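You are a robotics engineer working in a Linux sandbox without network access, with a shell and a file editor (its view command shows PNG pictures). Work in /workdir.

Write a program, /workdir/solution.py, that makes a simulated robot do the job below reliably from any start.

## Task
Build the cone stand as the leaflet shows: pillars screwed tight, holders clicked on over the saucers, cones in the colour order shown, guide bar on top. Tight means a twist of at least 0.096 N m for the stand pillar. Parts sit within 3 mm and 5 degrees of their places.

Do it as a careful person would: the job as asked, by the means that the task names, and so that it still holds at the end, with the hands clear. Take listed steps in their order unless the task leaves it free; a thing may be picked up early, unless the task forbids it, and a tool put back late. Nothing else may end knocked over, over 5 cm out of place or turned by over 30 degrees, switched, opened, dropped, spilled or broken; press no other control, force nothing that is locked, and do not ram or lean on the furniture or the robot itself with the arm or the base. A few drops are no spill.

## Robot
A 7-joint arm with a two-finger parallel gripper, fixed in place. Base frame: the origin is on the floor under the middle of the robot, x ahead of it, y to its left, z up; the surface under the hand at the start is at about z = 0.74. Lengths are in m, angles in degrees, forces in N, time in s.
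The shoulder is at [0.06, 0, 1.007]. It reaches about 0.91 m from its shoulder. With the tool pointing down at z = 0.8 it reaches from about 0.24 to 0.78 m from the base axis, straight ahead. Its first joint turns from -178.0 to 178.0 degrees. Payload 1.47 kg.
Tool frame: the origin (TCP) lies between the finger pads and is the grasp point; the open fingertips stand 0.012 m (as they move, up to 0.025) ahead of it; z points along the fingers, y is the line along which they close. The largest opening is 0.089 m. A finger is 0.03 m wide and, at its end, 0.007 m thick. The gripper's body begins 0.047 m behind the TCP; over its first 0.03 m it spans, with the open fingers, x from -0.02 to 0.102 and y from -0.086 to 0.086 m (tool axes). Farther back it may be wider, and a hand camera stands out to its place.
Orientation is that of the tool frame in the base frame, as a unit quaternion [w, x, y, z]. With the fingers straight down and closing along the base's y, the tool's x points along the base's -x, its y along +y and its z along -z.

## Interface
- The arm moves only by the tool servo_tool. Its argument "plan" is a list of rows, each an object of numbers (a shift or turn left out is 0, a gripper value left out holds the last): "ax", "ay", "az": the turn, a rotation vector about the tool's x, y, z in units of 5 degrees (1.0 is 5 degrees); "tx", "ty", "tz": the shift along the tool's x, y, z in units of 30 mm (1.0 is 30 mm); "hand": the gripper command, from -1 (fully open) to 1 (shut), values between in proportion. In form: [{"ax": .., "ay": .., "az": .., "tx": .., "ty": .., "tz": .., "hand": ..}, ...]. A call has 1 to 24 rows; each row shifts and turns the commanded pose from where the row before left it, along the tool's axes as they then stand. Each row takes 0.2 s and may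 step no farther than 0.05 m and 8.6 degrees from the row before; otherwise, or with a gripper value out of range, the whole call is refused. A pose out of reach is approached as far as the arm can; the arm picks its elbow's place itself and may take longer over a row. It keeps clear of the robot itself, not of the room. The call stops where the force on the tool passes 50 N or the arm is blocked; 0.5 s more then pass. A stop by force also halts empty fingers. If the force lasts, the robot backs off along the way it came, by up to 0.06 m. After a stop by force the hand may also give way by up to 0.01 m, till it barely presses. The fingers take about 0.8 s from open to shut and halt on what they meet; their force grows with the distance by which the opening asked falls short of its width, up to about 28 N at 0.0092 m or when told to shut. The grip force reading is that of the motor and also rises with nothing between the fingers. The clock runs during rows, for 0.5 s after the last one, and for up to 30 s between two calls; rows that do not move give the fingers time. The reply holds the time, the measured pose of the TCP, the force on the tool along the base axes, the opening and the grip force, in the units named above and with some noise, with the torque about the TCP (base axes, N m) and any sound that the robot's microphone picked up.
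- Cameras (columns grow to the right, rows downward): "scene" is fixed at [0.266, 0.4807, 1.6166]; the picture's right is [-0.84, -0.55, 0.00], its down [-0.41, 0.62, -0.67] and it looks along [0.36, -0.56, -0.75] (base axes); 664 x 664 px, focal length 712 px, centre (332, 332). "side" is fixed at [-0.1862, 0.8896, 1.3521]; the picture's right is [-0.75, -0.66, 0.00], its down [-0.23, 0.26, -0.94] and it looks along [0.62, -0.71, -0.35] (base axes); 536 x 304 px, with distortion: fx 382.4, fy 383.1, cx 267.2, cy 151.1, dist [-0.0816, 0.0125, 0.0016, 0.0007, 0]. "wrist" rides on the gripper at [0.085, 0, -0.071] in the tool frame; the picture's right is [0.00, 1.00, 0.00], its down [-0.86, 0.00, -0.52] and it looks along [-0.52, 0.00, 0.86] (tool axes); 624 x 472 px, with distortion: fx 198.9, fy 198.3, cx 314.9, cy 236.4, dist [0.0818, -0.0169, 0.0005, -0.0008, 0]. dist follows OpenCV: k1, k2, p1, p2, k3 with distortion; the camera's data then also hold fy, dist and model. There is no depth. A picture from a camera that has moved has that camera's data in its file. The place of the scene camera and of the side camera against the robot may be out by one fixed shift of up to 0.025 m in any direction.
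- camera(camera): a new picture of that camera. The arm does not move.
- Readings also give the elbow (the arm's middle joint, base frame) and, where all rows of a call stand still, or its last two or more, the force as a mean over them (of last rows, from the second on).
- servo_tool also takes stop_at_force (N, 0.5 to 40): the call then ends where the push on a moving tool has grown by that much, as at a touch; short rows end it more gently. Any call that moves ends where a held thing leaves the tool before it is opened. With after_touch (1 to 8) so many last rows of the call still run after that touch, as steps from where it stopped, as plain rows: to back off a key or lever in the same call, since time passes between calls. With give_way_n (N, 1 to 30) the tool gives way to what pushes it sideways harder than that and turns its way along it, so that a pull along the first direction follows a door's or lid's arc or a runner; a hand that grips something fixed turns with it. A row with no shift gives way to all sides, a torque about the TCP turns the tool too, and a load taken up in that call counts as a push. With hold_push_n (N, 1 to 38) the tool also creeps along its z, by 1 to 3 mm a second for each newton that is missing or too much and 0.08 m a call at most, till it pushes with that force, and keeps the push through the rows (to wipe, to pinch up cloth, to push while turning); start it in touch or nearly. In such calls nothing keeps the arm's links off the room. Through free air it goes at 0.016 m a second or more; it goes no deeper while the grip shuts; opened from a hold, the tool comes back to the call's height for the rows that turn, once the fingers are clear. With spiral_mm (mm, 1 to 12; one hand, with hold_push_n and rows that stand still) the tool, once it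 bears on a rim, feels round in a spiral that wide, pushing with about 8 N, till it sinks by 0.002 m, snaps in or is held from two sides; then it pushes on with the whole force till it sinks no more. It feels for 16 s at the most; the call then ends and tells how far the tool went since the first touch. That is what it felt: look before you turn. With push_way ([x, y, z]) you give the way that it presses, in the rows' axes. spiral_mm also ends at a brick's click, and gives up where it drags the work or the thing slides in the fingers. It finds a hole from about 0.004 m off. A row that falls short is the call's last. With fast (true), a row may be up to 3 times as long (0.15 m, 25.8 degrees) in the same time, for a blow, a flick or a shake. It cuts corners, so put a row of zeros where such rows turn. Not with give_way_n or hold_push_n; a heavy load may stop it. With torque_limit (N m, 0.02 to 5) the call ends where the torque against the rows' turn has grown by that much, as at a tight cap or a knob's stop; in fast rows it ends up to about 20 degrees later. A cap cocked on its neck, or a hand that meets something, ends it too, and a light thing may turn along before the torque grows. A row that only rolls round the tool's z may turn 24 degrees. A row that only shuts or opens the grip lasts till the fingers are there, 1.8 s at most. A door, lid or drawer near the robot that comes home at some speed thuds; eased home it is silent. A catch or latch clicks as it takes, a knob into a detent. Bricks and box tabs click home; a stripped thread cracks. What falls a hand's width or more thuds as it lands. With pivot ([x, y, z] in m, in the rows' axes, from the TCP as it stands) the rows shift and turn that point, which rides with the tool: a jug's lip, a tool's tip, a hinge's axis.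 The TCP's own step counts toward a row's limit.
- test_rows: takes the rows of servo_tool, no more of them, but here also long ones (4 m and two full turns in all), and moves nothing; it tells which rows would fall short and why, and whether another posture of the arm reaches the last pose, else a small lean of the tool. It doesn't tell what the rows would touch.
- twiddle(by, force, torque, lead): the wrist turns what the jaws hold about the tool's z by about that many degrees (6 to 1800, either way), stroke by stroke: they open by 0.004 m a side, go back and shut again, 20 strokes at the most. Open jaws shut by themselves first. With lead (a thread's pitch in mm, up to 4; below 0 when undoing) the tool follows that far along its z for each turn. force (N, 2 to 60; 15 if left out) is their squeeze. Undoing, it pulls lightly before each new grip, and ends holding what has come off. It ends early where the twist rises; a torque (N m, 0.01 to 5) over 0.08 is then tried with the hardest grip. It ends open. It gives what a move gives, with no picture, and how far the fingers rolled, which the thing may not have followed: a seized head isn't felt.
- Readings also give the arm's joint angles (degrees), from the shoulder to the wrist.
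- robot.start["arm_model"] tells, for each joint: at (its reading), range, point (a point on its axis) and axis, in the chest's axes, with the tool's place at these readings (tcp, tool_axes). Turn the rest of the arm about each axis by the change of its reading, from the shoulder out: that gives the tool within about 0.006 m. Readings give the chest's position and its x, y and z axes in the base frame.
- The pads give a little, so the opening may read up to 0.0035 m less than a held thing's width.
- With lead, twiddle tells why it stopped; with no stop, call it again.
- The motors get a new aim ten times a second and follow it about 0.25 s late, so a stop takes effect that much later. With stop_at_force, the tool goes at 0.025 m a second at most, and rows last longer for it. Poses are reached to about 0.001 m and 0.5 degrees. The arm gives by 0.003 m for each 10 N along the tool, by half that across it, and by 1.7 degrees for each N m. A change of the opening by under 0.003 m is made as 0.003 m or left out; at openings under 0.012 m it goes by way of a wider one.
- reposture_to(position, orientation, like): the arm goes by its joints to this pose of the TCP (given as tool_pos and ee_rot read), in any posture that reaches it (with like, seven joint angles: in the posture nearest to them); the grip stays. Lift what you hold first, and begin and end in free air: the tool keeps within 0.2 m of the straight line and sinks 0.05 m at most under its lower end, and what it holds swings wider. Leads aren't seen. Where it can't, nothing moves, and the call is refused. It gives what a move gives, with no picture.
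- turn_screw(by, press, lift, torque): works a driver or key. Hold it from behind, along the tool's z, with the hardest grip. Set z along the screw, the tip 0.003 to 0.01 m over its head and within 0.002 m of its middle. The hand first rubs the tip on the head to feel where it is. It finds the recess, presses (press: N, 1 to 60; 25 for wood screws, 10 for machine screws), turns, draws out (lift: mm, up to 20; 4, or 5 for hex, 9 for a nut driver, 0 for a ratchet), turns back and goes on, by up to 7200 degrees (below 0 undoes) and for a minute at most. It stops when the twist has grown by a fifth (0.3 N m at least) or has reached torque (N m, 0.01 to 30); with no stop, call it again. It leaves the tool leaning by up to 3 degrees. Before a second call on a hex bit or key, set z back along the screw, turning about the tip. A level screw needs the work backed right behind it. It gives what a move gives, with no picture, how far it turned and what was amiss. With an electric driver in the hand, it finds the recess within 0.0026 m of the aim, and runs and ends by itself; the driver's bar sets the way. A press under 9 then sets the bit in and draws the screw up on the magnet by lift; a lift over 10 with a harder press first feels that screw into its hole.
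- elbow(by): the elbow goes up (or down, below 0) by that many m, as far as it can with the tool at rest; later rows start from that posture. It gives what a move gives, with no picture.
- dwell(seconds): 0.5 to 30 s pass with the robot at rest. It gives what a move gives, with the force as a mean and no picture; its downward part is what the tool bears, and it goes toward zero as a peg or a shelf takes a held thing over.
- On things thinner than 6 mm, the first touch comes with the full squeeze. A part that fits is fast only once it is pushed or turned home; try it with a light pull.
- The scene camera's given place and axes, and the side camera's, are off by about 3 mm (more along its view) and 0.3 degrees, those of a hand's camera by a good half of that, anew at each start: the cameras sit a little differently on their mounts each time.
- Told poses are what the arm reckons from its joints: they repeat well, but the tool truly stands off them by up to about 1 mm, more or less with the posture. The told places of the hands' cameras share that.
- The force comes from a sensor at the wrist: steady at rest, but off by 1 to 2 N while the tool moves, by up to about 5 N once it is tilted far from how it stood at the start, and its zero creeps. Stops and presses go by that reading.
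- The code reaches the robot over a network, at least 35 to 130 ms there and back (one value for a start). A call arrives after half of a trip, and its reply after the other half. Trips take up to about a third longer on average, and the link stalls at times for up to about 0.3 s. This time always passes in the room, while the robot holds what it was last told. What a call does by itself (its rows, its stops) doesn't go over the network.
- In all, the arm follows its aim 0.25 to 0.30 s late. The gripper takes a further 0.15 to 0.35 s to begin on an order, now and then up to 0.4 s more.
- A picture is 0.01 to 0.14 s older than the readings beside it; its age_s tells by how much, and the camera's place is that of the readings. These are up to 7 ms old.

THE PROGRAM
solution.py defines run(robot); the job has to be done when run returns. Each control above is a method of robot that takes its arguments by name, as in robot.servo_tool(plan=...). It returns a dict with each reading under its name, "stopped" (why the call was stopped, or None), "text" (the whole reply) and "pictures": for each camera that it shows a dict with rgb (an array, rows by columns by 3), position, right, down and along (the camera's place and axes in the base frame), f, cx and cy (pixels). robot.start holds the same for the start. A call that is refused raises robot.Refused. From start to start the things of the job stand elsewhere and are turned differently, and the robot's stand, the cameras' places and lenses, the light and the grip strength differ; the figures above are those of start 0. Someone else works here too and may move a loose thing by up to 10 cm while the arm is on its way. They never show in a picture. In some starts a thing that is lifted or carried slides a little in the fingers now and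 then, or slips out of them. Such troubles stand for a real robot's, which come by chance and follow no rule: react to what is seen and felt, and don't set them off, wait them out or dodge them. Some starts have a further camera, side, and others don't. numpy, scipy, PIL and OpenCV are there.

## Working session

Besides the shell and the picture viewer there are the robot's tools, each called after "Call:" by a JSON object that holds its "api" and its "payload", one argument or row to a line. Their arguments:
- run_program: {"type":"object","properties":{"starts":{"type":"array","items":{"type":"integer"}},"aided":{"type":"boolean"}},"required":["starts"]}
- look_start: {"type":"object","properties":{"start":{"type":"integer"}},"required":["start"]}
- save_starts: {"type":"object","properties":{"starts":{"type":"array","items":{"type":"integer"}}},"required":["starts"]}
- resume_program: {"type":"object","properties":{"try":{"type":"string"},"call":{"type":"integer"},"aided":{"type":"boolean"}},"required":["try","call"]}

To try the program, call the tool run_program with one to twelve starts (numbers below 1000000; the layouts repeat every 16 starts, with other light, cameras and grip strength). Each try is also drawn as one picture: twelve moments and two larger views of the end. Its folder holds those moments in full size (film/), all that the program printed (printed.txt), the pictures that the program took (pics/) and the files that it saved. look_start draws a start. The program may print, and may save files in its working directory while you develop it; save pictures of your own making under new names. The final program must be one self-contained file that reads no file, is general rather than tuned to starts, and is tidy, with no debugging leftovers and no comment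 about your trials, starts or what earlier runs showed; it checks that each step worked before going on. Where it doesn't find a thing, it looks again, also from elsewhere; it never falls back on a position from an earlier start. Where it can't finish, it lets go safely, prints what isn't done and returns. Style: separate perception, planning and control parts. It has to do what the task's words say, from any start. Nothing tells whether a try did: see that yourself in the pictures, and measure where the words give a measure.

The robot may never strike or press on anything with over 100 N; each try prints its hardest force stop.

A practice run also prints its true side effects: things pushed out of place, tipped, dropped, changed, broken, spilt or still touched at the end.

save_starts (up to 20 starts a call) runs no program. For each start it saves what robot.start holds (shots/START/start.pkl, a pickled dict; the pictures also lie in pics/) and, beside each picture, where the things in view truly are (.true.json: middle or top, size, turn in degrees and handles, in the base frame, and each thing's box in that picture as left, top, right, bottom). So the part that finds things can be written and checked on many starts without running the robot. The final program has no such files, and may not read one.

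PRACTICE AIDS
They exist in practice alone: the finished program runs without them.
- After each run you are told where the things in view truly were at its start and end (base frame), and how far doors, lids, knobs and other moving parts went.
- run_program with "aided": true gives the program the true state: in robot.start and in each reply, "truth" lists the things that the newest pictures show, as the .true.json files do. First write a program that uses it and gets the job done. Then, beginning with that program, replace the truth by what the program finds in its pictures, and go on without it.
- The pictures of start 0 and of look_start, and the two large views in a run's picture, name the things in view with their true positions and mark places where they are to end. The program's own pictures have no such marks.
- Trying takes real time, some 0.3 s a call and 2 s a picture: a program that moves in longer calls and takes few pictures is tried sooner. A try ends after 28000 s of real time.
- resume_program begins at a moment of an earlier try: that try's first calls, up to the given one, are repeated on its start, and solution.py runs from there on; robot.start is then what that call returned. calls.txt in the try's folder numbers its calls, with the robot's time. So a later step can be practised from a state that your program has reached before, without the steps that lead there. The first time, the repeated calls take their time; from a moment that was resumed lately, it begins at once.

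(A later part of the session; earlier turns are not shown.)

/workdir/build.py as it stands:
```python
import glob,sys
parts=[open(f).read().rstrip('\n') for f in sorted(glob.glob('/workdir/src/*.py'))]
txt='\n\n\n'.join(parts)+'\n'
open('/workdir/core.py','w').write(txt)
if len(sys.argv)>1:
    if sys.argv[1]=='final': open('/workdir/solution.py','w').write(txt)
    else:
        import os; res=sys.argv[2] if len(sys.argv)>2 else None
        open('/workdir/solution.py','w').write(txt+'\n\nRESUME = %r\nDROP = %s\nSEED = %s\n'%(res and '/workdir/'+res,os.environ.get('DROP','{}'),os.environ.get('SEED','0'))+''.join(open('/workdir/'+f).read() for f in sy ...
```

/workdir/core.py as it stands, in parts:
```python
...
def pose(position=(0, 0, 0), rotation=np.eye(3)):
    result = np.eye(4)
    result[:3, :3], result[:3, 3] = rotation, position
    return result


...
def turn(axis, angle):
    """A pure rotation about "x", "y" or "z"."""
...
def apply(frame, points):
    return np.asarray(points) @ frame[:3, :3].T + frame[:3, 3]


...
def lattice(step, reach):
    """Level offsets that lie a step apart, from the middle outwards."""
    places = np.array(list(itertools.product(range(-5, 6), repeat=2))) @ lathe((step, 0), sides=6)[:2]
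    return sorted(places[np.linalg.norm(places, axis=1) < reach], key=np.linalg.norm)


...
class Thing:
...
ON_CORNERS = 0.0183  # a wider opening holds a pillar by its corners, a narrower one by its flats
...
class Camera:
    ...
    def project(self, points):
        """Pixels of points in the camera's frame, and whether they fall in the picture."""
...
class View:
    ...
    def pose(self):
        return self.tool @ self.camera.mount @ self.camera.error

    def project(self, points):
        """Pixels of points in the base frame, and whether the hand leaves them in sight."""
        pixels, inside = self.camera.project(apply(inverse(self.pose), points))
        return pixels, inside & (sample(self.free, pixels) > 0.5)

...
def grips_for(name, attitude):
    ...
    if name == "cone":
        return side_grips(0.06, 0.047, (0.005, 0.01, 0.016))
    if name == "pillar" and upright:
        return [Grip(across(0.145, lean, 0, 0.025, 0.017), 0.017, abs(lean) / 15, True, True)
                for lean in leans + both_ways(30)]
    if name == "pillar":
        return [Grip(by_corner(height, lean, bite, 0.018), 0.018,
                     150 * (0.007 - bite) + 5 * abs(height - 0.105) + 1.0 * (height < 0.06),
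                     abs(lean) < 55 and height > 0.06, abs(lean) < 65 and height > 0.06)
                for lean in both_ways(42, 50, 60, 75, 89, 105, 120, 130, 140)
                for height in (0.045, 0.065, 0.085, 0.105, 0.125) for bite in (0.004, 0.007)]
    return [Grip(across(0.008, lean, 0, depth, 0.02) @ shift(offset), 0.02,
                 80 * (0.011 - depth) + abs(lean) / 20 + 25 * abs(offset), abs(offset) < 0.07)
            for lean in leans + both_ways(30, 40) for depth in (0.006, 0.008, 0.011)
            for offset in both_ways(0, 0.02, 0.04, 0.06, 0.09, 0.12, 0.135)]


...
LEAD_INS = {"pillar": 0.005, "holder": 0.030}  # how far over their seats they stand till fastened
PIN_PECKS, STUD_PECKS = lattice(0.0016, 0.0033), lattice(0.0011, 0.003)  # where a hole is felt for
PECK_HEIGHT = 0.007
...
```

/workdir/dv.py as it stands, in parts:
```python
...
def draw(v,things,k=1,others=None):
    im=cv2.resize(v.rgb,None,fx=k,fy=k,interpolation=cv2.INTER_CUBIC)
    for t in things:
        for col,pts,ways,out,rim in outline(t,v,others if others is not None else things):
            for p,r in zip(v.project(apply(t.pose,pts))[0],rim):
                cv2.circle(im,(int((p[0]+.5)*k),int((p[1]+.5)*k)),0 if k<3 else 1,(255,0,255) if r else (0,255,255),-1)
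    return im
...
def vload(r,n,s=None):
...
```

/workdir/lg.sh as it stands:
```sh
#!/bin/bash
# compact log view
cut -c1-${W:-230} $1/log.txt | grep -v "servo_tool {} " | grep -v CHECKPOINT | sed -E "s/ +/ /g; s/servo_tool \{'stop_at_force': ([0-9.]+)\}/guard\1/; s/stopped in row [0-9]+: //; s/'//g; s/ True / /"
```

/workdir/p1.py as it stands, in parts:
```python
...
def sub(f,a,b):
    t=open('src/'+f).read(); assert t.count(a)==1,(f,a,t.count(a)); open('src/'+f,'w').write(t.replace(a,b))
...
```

```bash
cd /workdir && W=200 ./lg.sh runs/053_start67 | awk '($1>=120 && $1<=151) || ($1>=280 && $1<=322)' | grep -v "guard" | cut -c1-115; grep -n "def vload" -A12 dv.py; grep -n "def draw" -A10 dv.py
```

```text
 123 383.1 lowered, left 13.3 mm, xy off [-0.1 0.3]
 125 384.1 v40 held s0.35 pillar m0.36 err [ 0.8 -0.3 0.8] tilt 0/0 <- [ 0.5 -0.3 0.7] tilt 0/0
 127 386.8 lowered, left 13.7 mm, xy off [0.2 0.5]
 129 387.8 v41 held s0.37 pillar m0.40 err [ 0.6 -0.4 1.2] tilt 1/1 <- [ 0.4 -0.4 1.1] tilt 0/1
 131 390.4 lowered, left 13.6 mm, xy off [ 0.7 -0. ]
 133 391.4 v42 held s0.39 pillar m0.43 err [1.1 0. 0.8] tilt 0/1 <- [1. 0. 0.7] tilt 0/1
 137 395.8 lowered, left 13.5 mm, xy off [0.2 0.7]
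 139 396.9 v43 held s0.38 pillar m0.41 err [ 0.7 -0.3 1.4] tilt 0/1 <- [ 0.6 -0.2 1.3] tilt 0/1
 143 401.1 lowered, left 13.6 mm, xy off [0.2 0.2]
 145 402.1 v44 held s0.40 pillar m0.44 err [ 1.2 -0. 1.6] tilt 0/1 <- [ 1.1 -0. 1.5] tilt 0/1
 149 406.4 lowered, left 13.8 mm, xy off [ 0.7 -0. ]
 151 407.5 v45 held s0.39 pillar m0.43 err [1.6 0.4 1.5] tilt 0/1 <- [1.5 0.4 1.4] tilt 0/1
 280 525.1 v70 held s0.35 pillar m0.43 err [2.3 1.8 1.9] tilt 0/2 <- [2.4 1.8 1.9] tilt 0/2
 282 527.7 lowered, left 15.0 mm, xy off [0.6 0.6]
 282 527.7 TROUBLE the pillar did not go on
 286 540.8 v71 held s0.37 pillar m0.45 err [2.2 1.2 1.7] tilt 1/3 <- [2.1 1.2 1.6] tilt 1/3
 286 540.8 v71 track base m0.59 err [-0.7 -0.5 -0.2] tilt 0/0 yaw 0.1
 287 543.6 lowered, left 0.4 mm, xy off [-0.1 -0.6]
 291 546.5 v72 held s0.35 pillar m0.42 err [1.6 1.4 1.2] tilt 1/3 <- [1.6 1.4 1.2] tilt 1/3
 291 546.5 v72 track base m0.56 err [-0.8 -0.4 -0.2] tilt 0/0 yaw 0.1
 294 551.5 lowered, left 14.9 mm, xy off [0.1 0.2]
 296 552.5 v73 held s0.29 pillar m0.35 err [ 1.5 1.5 -0.4] tilt 2/2 <- [ 1.9 1.6 -0.6] tilt 0/2
 300 556.9 lowered, left 12.3 mm, xy off [ 0.3 -0. ]
 302 557.9 v74 held s0.31 pillar m0.38 err [ 1.8 0.9 -0.2] tilt 0/1 <- [ 2. 0.9 -0.4] tilt 0/1
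 306 562.3 lowered, left 12.1 mm, xy off [0.9 0.3]
 308 563.4 v75 held s0.31 pillar m0.38 err [ 2.1 1.7 -0.2] tilt 0/1 <- [ 2.2 1.7 -0.3] tilt 0/1
 310 566.0 lowered, left 12.4 mm, xy off [-1. -0.]
 312 567.1 v76 held s0.31 pillar m0.38 err [ 1.6 1.6 -0.2] tilt 0/1 <- [ 1.7 1.6 -0.3] tilt 0/1
 315 570.6 lowered, left 12.7 mm, xy off [0.8 0.9]
 317 571.6 v77 held s0.30 pillar m0.37 err [ 2.1 1.5 -0.2] tilt 0/1 <- [ 2.1 1.6 -0.3] tilt 0/1
 319 574.2 lowered, left 12.4 mm, xy off [0.4 0.2]
 321 575.3 v78 held s0.31 pillar m0.38 err [1.5 1.9 0. ] tilt 0/1 <- [ 1.6 1.9 -0.1] tilt 0/1
51:def vload(r,n,s=None):
52-    d=pickle.load(open(f'{rundir(r,s)}/v{n:03d}.pkl','rb')); cam=Camera(d['pic'],d['tool']); cam.mount,cam.error,cam.table_colour=d['mount'],d['error'],d['table']
53-    v=View(cam,d['pic'],d['tcp'],d['opening']); sc=Scene()
54-    for k,P,sl,se,h in d['things']:
55-        t=Thing(KINDS[k],P,slack=sl,seat=se); sc.things.append(t)
56-        if h: sc.held=t; sc.in_tool=sc.as_grasped=d['in_tool']; t.pose=v.tool@sc.in_tool
57-    cs=sorted(glob.glob(f'{rundir(r,s)}/c0*.pkl'))
58-    if cs: c=pickle.load(open(cs[0],'rb')); sc.bare_table,sc.cloth_height=c['bare'],c['cloth']
59-    return v,sc,d
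20:def draw(v,things,k=1,others=None):
21-    im=cv2.resize(v.rgb,None,fx=k,fy=k,interpolation=cv2.INTER_CUBIC)
22-    for t in things:
23-        for col,pts,ways,out,rim in outline(t,v,others if others is not None else things):
24-            for p,r in zip(v.project(apply(t.pose,pts))[0],rim):
25-                cv2.circle(im,(int((p[0]+.5)*k),int((p[1]+.5)*k)),0 if k<3 else 1,(255,0,255) if r else (0,255,255),-1)
26-    return im
27-def crop(v,t,things,size=300,margin=1.25):
28-    uv,ok=v.camera.project(apply(inverse(v.pose),apply(t.pose,t.kind.corners)))
29-    c=(uv.min(0)+uv.max(0))/2; h=min(400,max(np.ptp(uv,axis=0).max()*margin,20)); k=size/h
30-    M=np.array([[k,0,size/2-k*c[0]],[0,k,size/2-k*c[1]]]); im=cv2.warpAffine(v.rgb,M,(size,size),flags=cv2.INTER_CUBIC)
```

```bash
cd /workdir && W=200 ./lg.sh runs/053_start67 | awk '($1>=95 && $1<=123)' | grep -v "guard\|track" | cut -c1-115; cat > e68.py <<'EOF'
from dv import *
ims=[]
for n in (39,55,85):
    v,sc,d=vload(53,n,67); h=sc.held
    T=[t for t in d['truth'] if 'stand pillar' in t['name']]; t=min(T,key=lambda t:np.linalg.norm(t['centre']-h.middle))
    print(n,'open',v.opening,'in_tool axis',sc.in_tool[:3,2].round(2),'y',sc.in_tool[:3,1].round(2),'mid',(apply(sc.in_tool,h.kind.middle)*1e3).round(1),'err in tool',(v.tool[:3,:3].T@(h.middle-t['centre'])*1e3).round(1),'tool y',v.tool[:3,1].round(2),{k:t[k] for k in t if k not in('name','box')})
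    hh=Thing(h.kind,h.pose@turn('z',30*(v.opening>ON_CORNERS)))
    im=draw(v,[hh],3,sc.things); uv=v.project(apply(h.pose,h.kind.corners))[0]; c=(uv.min(0)+uv.max(0))/2*3
    x0=int(np.clip(c[0]-170,0,im.shape[1]-340)); y0=int(np.clip(c[1]-330,0,im.shape[0]-660)); ims.append(im[y0:y0+660,x0:x0+340])
cv2.imwrite('v/a.png',np.hstack(ims)[...,::-1])
EOF
timeout 100 python e68.py
```

```text
 100 314.6 STOCK v29-34 missing [] base 0.52
 100 314.6 pillar m0.49 err [ 0.3 -0.7 0.5] tilt 90/90 [ 0.64 -0.058 0.764]
 100 314.6 PICK pillar [ 0.64 -0.058 0.764] mount cost 2.9 lean 40 w 0.018
 104 354.0 v35 refine pillar m0.46 err [0.3 0.6 0.4] tilt 90/90
 106 355.9 v36 refine pillar m0.47 err [0.5 0.8 0.5] tilt 90/90
 106 355.9 ends False 0.22
 110 362.1 lowered, left -0.2 mm, xy off [-0.1 -0.1]
 113 366.4 v37 held s0.39 pillar m0.38 err [0.2 0.8 0.4] tilt 90/90 <- [0.1 0.7 0.5] tilt 90/90
 116 373.0 v38 held s0.38 pillar m0.39 err [-0.1 -0.4 0.7] tilt 0/0 <- [-0.1 -0.4 0.7] tilt 0/0
 117 375.8 lowered, left 0.2 mm, xy off [ 0.1 -0.2]
 118 375.8 v39 held s0.34 pillar m0.36 err [-0.3 -0.3 1.1] tilt 0/1 <- [-0.3 -0.3 1.1] tilt 0/1
 123 383.1 lowered, left 13.3 mm, xy off [-0.1 0.3]
39 open 0.0196 in_tool axis [ 0.77  0.   -0.64] y [-0.  1. -0.] mid [ 0.8  0.1 31.1] err in tool [ 0.6 -0.1 -1. ] tool y [ 0.83 -0.55 -0.  ] {'centre': [0.675, -0.104, 0.862], 'size': [0.017, 0.02, 0.18], 'yaw': 177.0, 'tilt': 1, 'foot_top_z': [0.772, 0.952]}
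55 open 0.0196 in_tool axis [ 0.8 -0.  -0.6] y [0.01 1.   0.02] mid [ 1.9  1.1 30.9] err in tool [2.8 1.6 0.4] tool y [ 0.82 -0.57 -0.  ] {'centre': [0.673, -0.107, 0.862], 'size': [0.017, 0.02, 0.18], 'yaw': 175.0, 'tilt': 2, 'foot_top_z': [0.772, 0.952]}
85 open 0.0196 in_tool axis [ 0.88  0.02 -0.47] y [-0.03  1.    0.01] mid [ 0.3 -0.2 30.6] err in tool [1.5 0.2 2. ] tool y [ 0.83 -0.55  0.03] {'centre': [0.671, -0.107, 0.862], 'size': [0.017, 0.02, 0.18], 'yaw': 176.0, 'tilt': 1, 'foot_top_z': [0.772, 0.952]}
```

View /workdir/v/a.png

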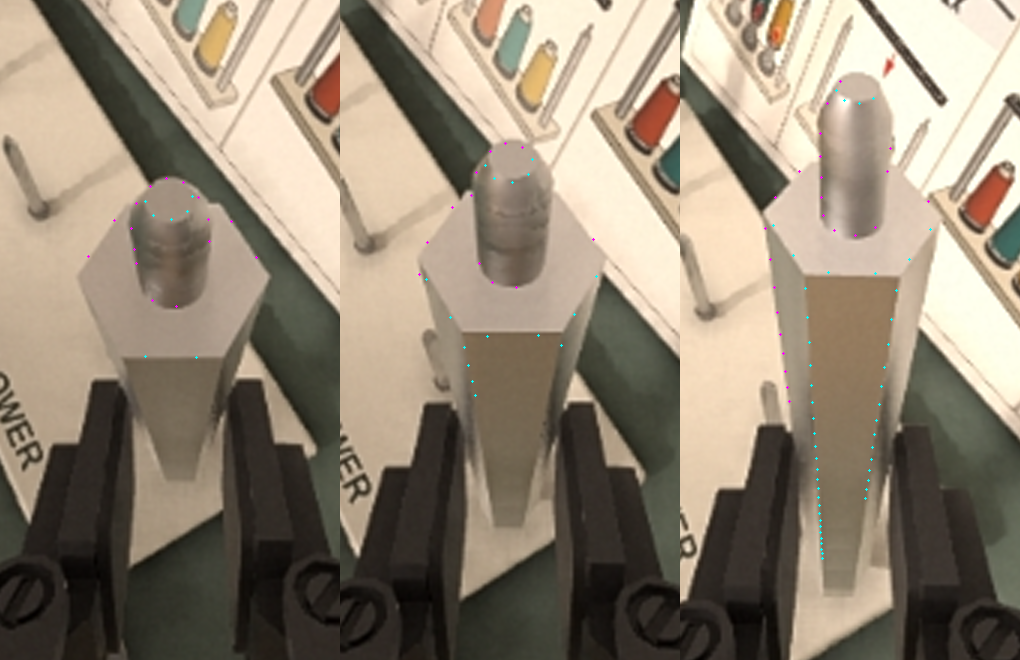

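```bash
cd /workdir && cat > p2.py <<'EOF'
from p1 import *
sub('e_planning.py',"""                     abs(lean) < 55 and height > 0.06, abs(lean) < 65 and height > 0.06)
""","""                     stands=abs(lean) < 65 and height > 0.06)
""")
sub('g_job.py',"lattice(0.0011, 0.003)  #","lattice(0.0011, 0.0023)  #")
EOF
python p2.py; DROP="{'pillar':(0.7,2),'stop':'saucer'}" SEED=5 python build.py dev.py; python -c "
import core; print(len(core.STUD_PECKS),len(core.PIN_PECKS))"; awk 'length>105' src/*.py
```

```text
19 19
```

Call:
{"api": "run_program", "payload": {
  "starts": [67,68,69,70,73,75],
  "aided": true
}}

```text
start 67: the program ran to its end; ended at 412 s after 106 calls; force stops 0; side effects: none; picture: runs/054_start67/film.png
truly, at the start (base frame, m): cone stand base middle [0.679, 0.024, 0.774], turned -94.0 degrees; cone saucer middle [0.519, 0.264, 0.755], turned -175.0 degrees; overlocker cone middle [0.83, 0.318, 0.763], turned 65.0 degrees; cone saucer middle [0.603, 0.25, 0.755], turned 87.0 degrees; overlocker cone middle [0.497, 0.404, 0.799], turned 131.0 degrees; cone saucer middle [0.697, 0.245, 0.755], turned 87.0 degrees; overlocker cone middle [0.647, 0.324, 0.799], turned -15.0 degrees; thread guide bar middle [0.617, -0.355, 0.761], turned 0.0 degrees; stand pillar middle [0.637, -0.285, 0.839], turned 90.0 degrees; stand pillar middle [0.717, -0.285, 0.839], turned 90.0 degrees; cone holder middle [0.7, -0.194, 0.764], turned -30.0 degrees; cone holder middle [0.54, -0.1, 0.755], turned -159.0 degrees; cone holder middle [0.63, -0.182, 0.764], turned 35.0 degrees; pillar parts board middle [0.617, -0.28, 0.749], turned -90.0 degrees
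truly, at the end (base frame, m): cone stand base middle [0.677, 0.019, 0.774], turned -94.0 degrees; cone saucer middle [0.519, 0.264, 0.755], turned -175.0 degrees; overlocker cone middle [0.83, 0.318, 0.763], turned 65.0 degrees; cone saucer middle [0.603, 0.25, 0.755], turned 87.0 degrees; overlocker cone middle [0.497, 0.404, 0.799], turned 131.0 degrees; cone saucer middle [0.697, 0.245, 0.755], turned 87.0 degrees; overlocker cone middle [0.647, 0.324, 0.799], turned -15.0 degrees; thread guide bar middle [0.617, -0.355, 0.761], turned 0.0 degrees; stand pillar middle [0.691, 0.147, 0.846], turned 106.0 degrees; stand pillar middle [0.674, -0.109, 0.846], turned 79.0 degrees; cone holder middle [0.698, -0.196, 0.764], turned -93.0 degrees; cone holder middle [0.54, -0.1, 0.755], turned -159.0 degrees; cone holder middle [0.631, -0.184, 0.764], turned -27.0 degrees; cone stand leaflet middle [0.862, 0.01, 0.873], turned -90.0 degrees; pillar parts board middle [0.617, -0.28, 0.749], turned -90.0 degrees
82 T the part is held back
RuntimeError: stopped as asked at saucer
end 106 {'pillar': 2}

start 68: the program ran to its end; ended at 366 s after 94 calls; force stops 0; side effects: none; picture: runs/054_start68/film.png
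truly, at the start (base frame, m): cone stand base middle [0.671, 0.009, 0.774], turned -85.0 degrees; cone saucer middle [0.506, 0.195, 0.754], turned -98.0 degrees; overlocker cone middle [0.744, 0.378, 0.799], turned 120.0 degrees; cone saucer middle [0.617, 0.25, 0.755], turned 90.0 degrees; overlocker cone middle [0.389, 0.284, 0.763], turned 94.0 degrees; cone saucer middle [0.712, 0.25, 0.755], turned 90.0 degrees; overlocker cone middle [0.623, 0.386, 0.799], turned -103.0 degrees; thread guide bar middle [0.617, -0.355, 0.761], turned 0.0 degrees; stand pillar middle [0.637, -0.285, 0.839], turned 90.0 degrees; stand pillar middle [0.717, -0.285, 0.839], turned 90.0 degrees; cone holder middle [0.507, -0.144, 0.755], turned -16.0 degrees; cone holder middle [0.588, -0.286, 0.764], turned -51.0 degrees; cone holder middle [0.677, -0.223, 0.764], turned 28.0 degrees; cone parts board middle [0.617, 0.3, 0.744], turned -90.0 degrees
truly, at the end (base frame, m): cone stand base middle [0.67, 0.01, 0.774], turned -85.0 degrees; cone saucer middle [0.506, 0.195, 0.754], turned -98.0 degrees; overlocker cone middle [0.744, 0.378, 0.799], turned 120.0 degrees; cone saucer middle [0.617, 0.25, 0.755], turned 90.0 degrees; overlocker cone middle [0.389, 0.284, 0.763], turned 94.0 degrees; cone saucer middle [0.712, 0.25, 0.755], turned 90.0 degrees; overlocker cone middle [0.623, 0.386, 0.799], turned -103.0 degrees; thread guide bar middle [0.617, -0.355, 0.761], turned 0.0 degrees; stand pillar middle [0.665, 0.137, 0.846], turned 173.0 degrees; stand pillar middle [0.686, -0.118, 0.846], turned 87.0 degrees; cone holder middle [0.507, -0.144, 0.755], turned -16.0 degrees; cone holder middle [0.586, -0.287, 0.764], turned -113.0 degrees; cone holder middle [0.678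, -0.224, 0.764], turned -21.0 degrees; cone stand leaflet middle [0.862, 0.011, 0.873], turned -90.0 degrees; pillar parts board middle [0.617, -0.28, 0.749], turned -90.0 degrees
RuntimeError: stopped as asked at saucer
end 94 {}

start 69: the program ran to its end; ended at 570 s after 228 calls; force stops 0; side effects: none; picture: runs/054_start69/film.png
truly, at the start (base frame, m): cone stand base middle [0.556, -0.03, 0.774], turned 175.0 degrees; cone saucer middle [0.475, 0.096, 0.754], turned 56.0 degrees; overlocker cone middle [0.734, 0.297, 0.799], turned -2.0 degrees; cone saucer middle [0.617, 0.15, 0.755], turned 90.0 degrees; overlocker cone middle [0.497, 0.21, 0.799], turned -18.0 degrees; cone saucer middle [0.723, 0.209, 0.755], turned 61.0 degrees; overlocker cone middle [0.617, 0.25, 0.799], turned 90.0 degrees; thread guide bar middle [0.617, -0.455, 0.761], turned 0.0 degrees; stand pillar middle [0.637, -0.385, 0.839], turned 90.0 degrees; stand pillar middle [0.717, -0.385, 0.839], turned 90.0 degrees; cone holder middle [0.668, -0.298, 0.764], turned -66.0 degrees; cone holder middle [0.511, -0.197, 0.755], turned -163.0 degrees; cone holder middle [0.62, -0.22, 0.755], turned 66.0 degrees; cone parts board middle [0.617, 0.2, 0.744], turned -90.0 degrees
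truly, at the end (base frame, m): cone stand base middle [0.556, -0.03, 0.774], turned 175.0 degrees; cone saucer middle [0.475, 0.096, 0.754], turned 56.0 degrees; overlocker cone middle [0.734, 0.297, 0.799], turned -2.0 degrees; cone saucer middle [0.617, 0.15, 0.755], turned 90.0 degrees; overlocker cone middle [0.497, 0.21, 0.799], turned -18.0 degrees; cone saucer middle [0.723, 0.209, 0.755], turned 61.0 degrees; overlocker cone middle [0.617, 0.25, 0.799], turned 90.0 degrees; thread guide bar middle [0.617, -0.455, 0.761], turned 0.0 degrees; stand pillar middle [0.428, -0.023, 0.846], turned -58.0 degrees; stand pillar middle [0.683, -0.047, 0.846], turned 92.0 degrees; cone holder middle [0.668, -0.298, 0.764], turned -66.0 degrees; cone holder middle [0.511, -0.197, 0.755], turned -163.0 degrees; cone holder middle [0.62, -0.246, 0.755], turned 90.0 degrees; cone parts board middle [0.617, 0.2, 0.744], turned -90.0 degrees
131 T the pillar did not go on
RuntimeError: stopped as asked at saucer
end 228 {'pillar': 2}

start 70: the program ran to its end; ended at 489 s after 157 calls; force stops 0; side effects: none; picture: runs/054_start70/film.png
truly, at the start (base frame, m): cone stand base middle [0.568, 0.001, 0.774], turned 161.0 degrees; cone saucer middle [0.521, 0.269, 0.755], turned 107.0 degrees; overlocker cone middle [0.76, 0.417, 0.799], turned 159.0 degrees; cone saucer middle [0.617, 0.3, 0.755], turned 90.0 degrees; overlocker cone middle [0.389, 0.374, 0.763], turned -91.0 degrees; cone saucer middle [0.712, 0.3, 0.755], turned 90.0 degrees; overlocker cone middle [0.587, 0.433, 0.799], turned 72.0 degrees; thread guide bar middle [0.624, -0.298, 0.761], turned 1.0 degrees; stand pillar middle [0.643, -0.228, 0.839], turned 91.0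 degrees; stand pillar middle [0.723, -0.227, 0.839], turned 91.0 degrees; cone holder middle [0.563, -0.237, 0.764], turned -124.0 degrees; cone holder middle [0.588, -0.168, 0.764], turned 3.0 degrees; cone holder middle [0.688, -0.174, 0.764], turned 90.0 degrees; pillar parts board middle [0.623, -0.223, 0.749], turned -89.0 degrees
truly, at the end (base frame, m): cone stand base middle [0.568, 0.001, 0.774], turned 161.0 degrees; cone saucer middle [0.521, 0.269, 0.755], turned 107.0 degrees; overlocker cone middle [0.76, 0.417, 0.799], turned 159.0 degrees; cone saucer middle [0.617, 0.3, 0.755], turned 90.0 degrees; overlocker cone middle [0.389, 0.374, 0.763], turned -91.0 degrees; cone saucer middle [0.712, 0.3, 0.755], turned 90.0 degrees; overlocker cone middle [0.587, 0.433, 0.799], turned 72.0 degrees; thread guide bar middle [0.624, -0.298, 0.761], turned 1.0 degrees; stand pillar middle [0.688, -0.046, 0.846], turned 92.0 degrees; stand pillar middle [0.446, 0.038, 0.846], turned 46.0 degrees; cone holder middle [0.566, -0.239, 0.764], turned -61.0 degrees; cone holder middle [0.589, -0.171, 0.764], turned -59.0 degrees; cone holder middle [0.686, -0.174, 0.764], turned 140.0 degrees; pillar parts board middle [0.623, -0.223, 0.749], turned -89.0 degrees; cone parts board middle [0.617, 0.35, 0.744], turned -90.0 degrees; cone stand leaflet middle [0.866, 0.07, 0.873], turned -89.0 degrees
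RuntimeError: stopped as asked at saucer
end 157 {'pillar': 2}

start 73: the program ran to its end; ended at 918 s after 328 calls; force stops 1, the hardest at 50 N; side effects: none; picture: runs/054_start73/film.png
truly, at the start (base frame, m): cone stand base middle [0.681, -0.036, 0.774], turned -85.0 degrees; cone saucer middle [0.484, 0.176, 0.755], turned 108.0 degrees; overlocker cone middle [0.722, 0.335, 0.799], turned 69.0 degrees; cone saucer middle [0.609, 0.224, 0.755], turned 178.0 degrees; overlocker cone middle [0.389, 0.289, 0.763], turned -88.0 degrees; cone saucer middle [0.712, 0.2, 0.755], turned 90.0 degrees; overlocker cone middle [0.571, 0.345, 0.799], turned 26.0 degrees; thread guide bar middle [0.617, -0.405, 0.761], turned 0.0 degrees; stand pillar middle [0.637, -0.335, 0.839], turned 90.0 degrees; stand pillar middle [0.717, -0.335, 0.839], turned 90.0 degrees; cone holder middle [0.558, -0.281, 0.764], turned 36.0 degrees; cone holder middle [0.502, -0.176, 0.755], turned 49.0 degrees; cone holder middle [0.711, -0.243, 0.764], turned -4.0 degrees; pillar parts board middle [0.617, -0.33, 0.749], turned -90.0 degrees; cone parts board middle [0.617, 0.25, 0.744], turned -90.0 degrees; cone stand leaflet middle [0.862, -0.039, 0.873], turned -90.0 degrees
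truly, at the end (base frame, m): cone stand base middle [0.681, -0.036, 0.774], turned -86.0 degrees; cone saucer middle [0.484, 0.176, 0.755], turned 108.0 degrees; overlocker cone middle [0.722, 0.335, 0.799], turned 69.0 degrees; cone saucer middle [0.609, 0.224, 0.755], turned 178.0 degrees; overlocker cone middle [0.389, 0.289, 0.763], turned -88.0 degrees; cone saucer middle [0.712, 0.2, 0.755], turned 90.0 degrees; overlocker cone middle [0.571, 0.345, 0.799], turned 26.0 degrees; thread guide bar middle [0.616, -0.405, 0.761], turned 0.0 degrees; stand pillar middle [0.677, 0.092, 0.846], turned 137.0 degrees; stand pillar middle [0.696, -0.163, 0.846], turned 179.0 degrees; cone holder middle [0.558, -0.284, 0.764], turned -31.0 degrees; cone holder middle [0.502, -0.176, 0.755], turned 49.0 degrees; cone holder middle [0.708, -0.246, 0.764], turned -63.0 degrees; cone stand leaflet middle [0.862, -0.039, 0.873], turned -90.0 degrees; pillar parts board middle [0.613, -0.331, 0.749], turned -90.0 degrees
69 T stopped in row 5: the force on the tool passed its
167 T the pillar is not where it was
RuntimeError: stopped as asked at saucer
end 328 {'pillar': 2}

start 75: the program ran to its end; ended at 556 s after 240 calls; force stops 0; side effects: none; picture: runs/054_start75/film.png
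truly, at the start (base frame, m): cone stand base middle [0.589, 0.012, 0.774], turned -110.0 degrees; cone saucer middle [0.522, 0.25, 0.755], turned 90.0 degrees; overlocker cone middle [0.741, 0.334, 0.799], turned -41.0 degrees; cone saucer middle [0.617, 0.25, 0.755], turned 90.0 degrees; overlocker cone middle [0.522, 0.35, 0.799], turned 90.0 degrees; cone saucer middle [0.7, 0.224, 0.755], turned -108.0 degrees; overlocker cone middle [0.604, 0.322, 0.799], turned -84.0 degrees; thread guide bar middle [0.62, -0.365, 0.761], turned 0.0 degrees; stand pillar middle [0.64, -0.295, 0.839], turned 90.0 degrees; stand pillar middle [0.72, -0.296, 0.839], turned 90.0 degrees; cone holder middle [0.508, -0.28, 0.764], turned -75.0 degrees; cone holder middle [0.579, -0.229, 0.764], turned -161.0 degrees; cone holder middle [0.669, -0.247, 0.764], turned -62.0 degrees; pillar parts board middle [0.62, -0.29, 0.749], turned -90.0 degrees
truly, at the end (base frame, m): cone stand base middle [0.588, 0.008, 0.774], turned -110.0 degrees; cone saucer middle [0.522, 0.25, 0.755], turned 90.0 degrees; overlocker cone middle [0.741, 0.334, 0.799], turned -41.0 degrees; cone saucer middle [0.617, 0.25, 0.755], turned 90.0 degrees; overlocker cone middle [0.522, 0.35, 0.799], turned 90.0 degrees; cone saucer middle [0.7, 0.224, 0.755], turned -108.0 degrees; overlocker cone middle [0.604, 0.322, 0.799], turned -84.0 degrees; thread guide bar middle [0.62, -0.365, 0.761], turned 0.0 degrees; stand pillar middle [0.636, 0.127, 0.846], turned 166.0 degrees; stand pillar middle [0.549, -0.114, 0.846], turned 75.0 degrees; cone holder middle [0.505, -0.281, 0.764], turned -137.0 degrees; cone holder middle [0.58, -0.231, 0.764], turned -98.0 degrees; cone holder middle [0.667,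 -0.248, 0.764], turned -111.0 degrees; pillar parts board middle [0.62, -0.29, 0.749], turned -90.0 degrees; cone stand leaflet middle [0.868, -0.002, 0.873], turned -90.0 degrees
133 T the pillar did not go on
177 T the part is held back
RuntimeError: stopped as asked at saucer
end 240 {'pillar': 2}
```

```bash
cd /workdir && ls runs | tail -8 && wc -l src/*.py && for s in 69 73 75; do echo == $s; W=170 ./lg.sh runs/054_start$s | grep -n -i -E "did not|force|held back|drop|fault|lost" | head -14; done
```

```text
053_start65
053_start67
054_start67
054_start68
054_start69
054_start70
054_start73
054_start75
   143 src/a_geometry.py
   141 src/b_kit.py
   129 src/c_robot.py
   934 src/d_perception.py
   592 src/e_planning.py
   187 src/f_control.py
   464 src/g_job.py
  2590 total
== 69
12: 30 77.4 DROPPED pillar [0.6378, -0.2257, 0.9531]
13: 31 81.5 TROUBLE a move was stopped: test drop
23: 55 134.4 DROPPED pillar [0.7168, -0.3848, 0.9259]
25: 56 138.2 TROUBLE a move was stopped: test drop
92: 131 211.4 TROUBLE the pillar did not go on
122: 176 360.8 twiddle {by: 1800, force: 15, torque: 0.13, lead: 1.25} [0.683, -0.0472, 0.9017] F [-0.3, 0.0, 0.3] w 0.0264 J2 36 J3 -30 J7 162 fingers rolled: 
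123: 177 396.2 twiddle {by: 1800, force: 15, torque: 0.13, lead: 1.25} [0.6828, -0.0471, 0.9004] F [-0.2, -0.2, 0.3] w 0.0264 J2 34 J3 -20 J7 106 fingers rolled
159: 225 533.6 twiddle {by: 1800, force: 15, torque: 0.13, lead: 1.25} [0.4277, -0.0236, 0.9007] F [-0.2, -0.3, 0.2] w 0.0296 J2 -30 J3 61 J7 175 fingers rolled
160: 226 568.3 twiddle {by: 1800, force: 15, torque: 0.13, lead: 1.25} [0.4273, -0.0232, 0.8987] F [-0.1, -0.3, 0.1] w 0.0296 J2 -18 J3 37 J7 104 fingers rolled
176: if DROP.get(stop) == a[0][0][0]: raise RuntimeError(stopped as asked at  + DROP[stop])
== 73
11: 31 79.8 DROPPED pillar [0.6161, -0.3216, 0.9534]
12: 32 83.0 TROUBLE a move was stopped: test drop
23: 69 208.5 TROUBLE a move was stopped: the force on the tool passed its limit at 50 N (the readings are from after the stop); the commanded pose is now
34: 94 268.1 DROPPED pillar [0.7612, -0.2978, 0.8209]
36: 95 272.6 TROUBLE a move was stopped: test drop
120: 239 617.3 twiddle {by: 1800, force: 15, torque: 0.13, lead: 1.25} [0.6774, 0.0921, 0.9028] F [-0.5, -0.2, 0.5] w 0.0304 J2 35 J3 -17 J7 150 fingers rolled:
121: 240 661.9 twiddle {by: 1800, force: 15, torque: 0.13, lead: 1.25} [0.6764, 0.0923, 0.9009] F [-0.6, -0.1, 0.4] w 0.0304 J2 34 J3 3 J7 22 fingers rolled: 38
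173: 325 881.1 twiddle {by: 1800, force: 15, torque: 0.13, lead: 1.25} [0.6962, -0.1631, 0.9009] F [-0.2, 0.0, 0.3] w 0.0295 J2 44 J3 -28 J7 156 fingers rolled:
174: 326 916.4 twiddle {by: 1800, force: 15, torque: 0.13, lead: 1.25} [0.6958, -0.1629, 0.8992] F [-0.3, -0.2, 0.4] w 0.0295 J2 42 J3 -19 J7 100 fingers rolled
190: if DROP.get(stop) == a[0][0][0]: raise RuntimeError(stopped as asked at  + DROP[stop])
== 75
9: 28 74.3 DROPPED pillar [0.6395, -0.2957, 0.9149]
11: 29 77.4 TROUBLE a move was stopped: test drop
99: 133 172.0 TROUBLE the pillar did not go on
119: 169 242.5 DROPPED pillar [0.6351, 0.131, 0.9194]
129: 177 252.0 TROUBLE the part is held back
134: 199 364.8 twiddle {by: 1800, force: 15, torque: 0.13, lead: 1.25} [0.636, 0.1269, 0.9014] F [0.2, -0.1, 0.8] w 0.0262 J2 29 J3 -25 J7 172 fingers rolled: 1
135: 200 398.8 twiddle {by: 1800, force: 15, torque: 0.13, lead: 1.25} [0.6358, 0.127, 0.8996] F [0.1, 0.1, 0.8] w 0.0262 J2 27 J3 -14 J7 111 fingers rolled: 31
159: 237 510.9 twiddle {by: 1800, force: 15, torque: 0.13, lead: 1.25} [0.5482, -0.1137, 0.9023] F [0.3, 0.0, 1.2] w 0.0274 J2 10 J3 -19 J7 158 fingers rolled: 
160: 238 553.9 twiddle {by: 1800, force: 15, torque: 0.13, lead: 1.25} [0.5487, -0.1139, 0.9017] F [0.2, -0.1, 0.9] w 0.0262 J2 10 J3 -6 J7 0 fingers rolled: 36
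176: if DROP.get(stop) == a[0][0][0]: raise RuntimeError(stopped as asked at  + DROP[stop])
```

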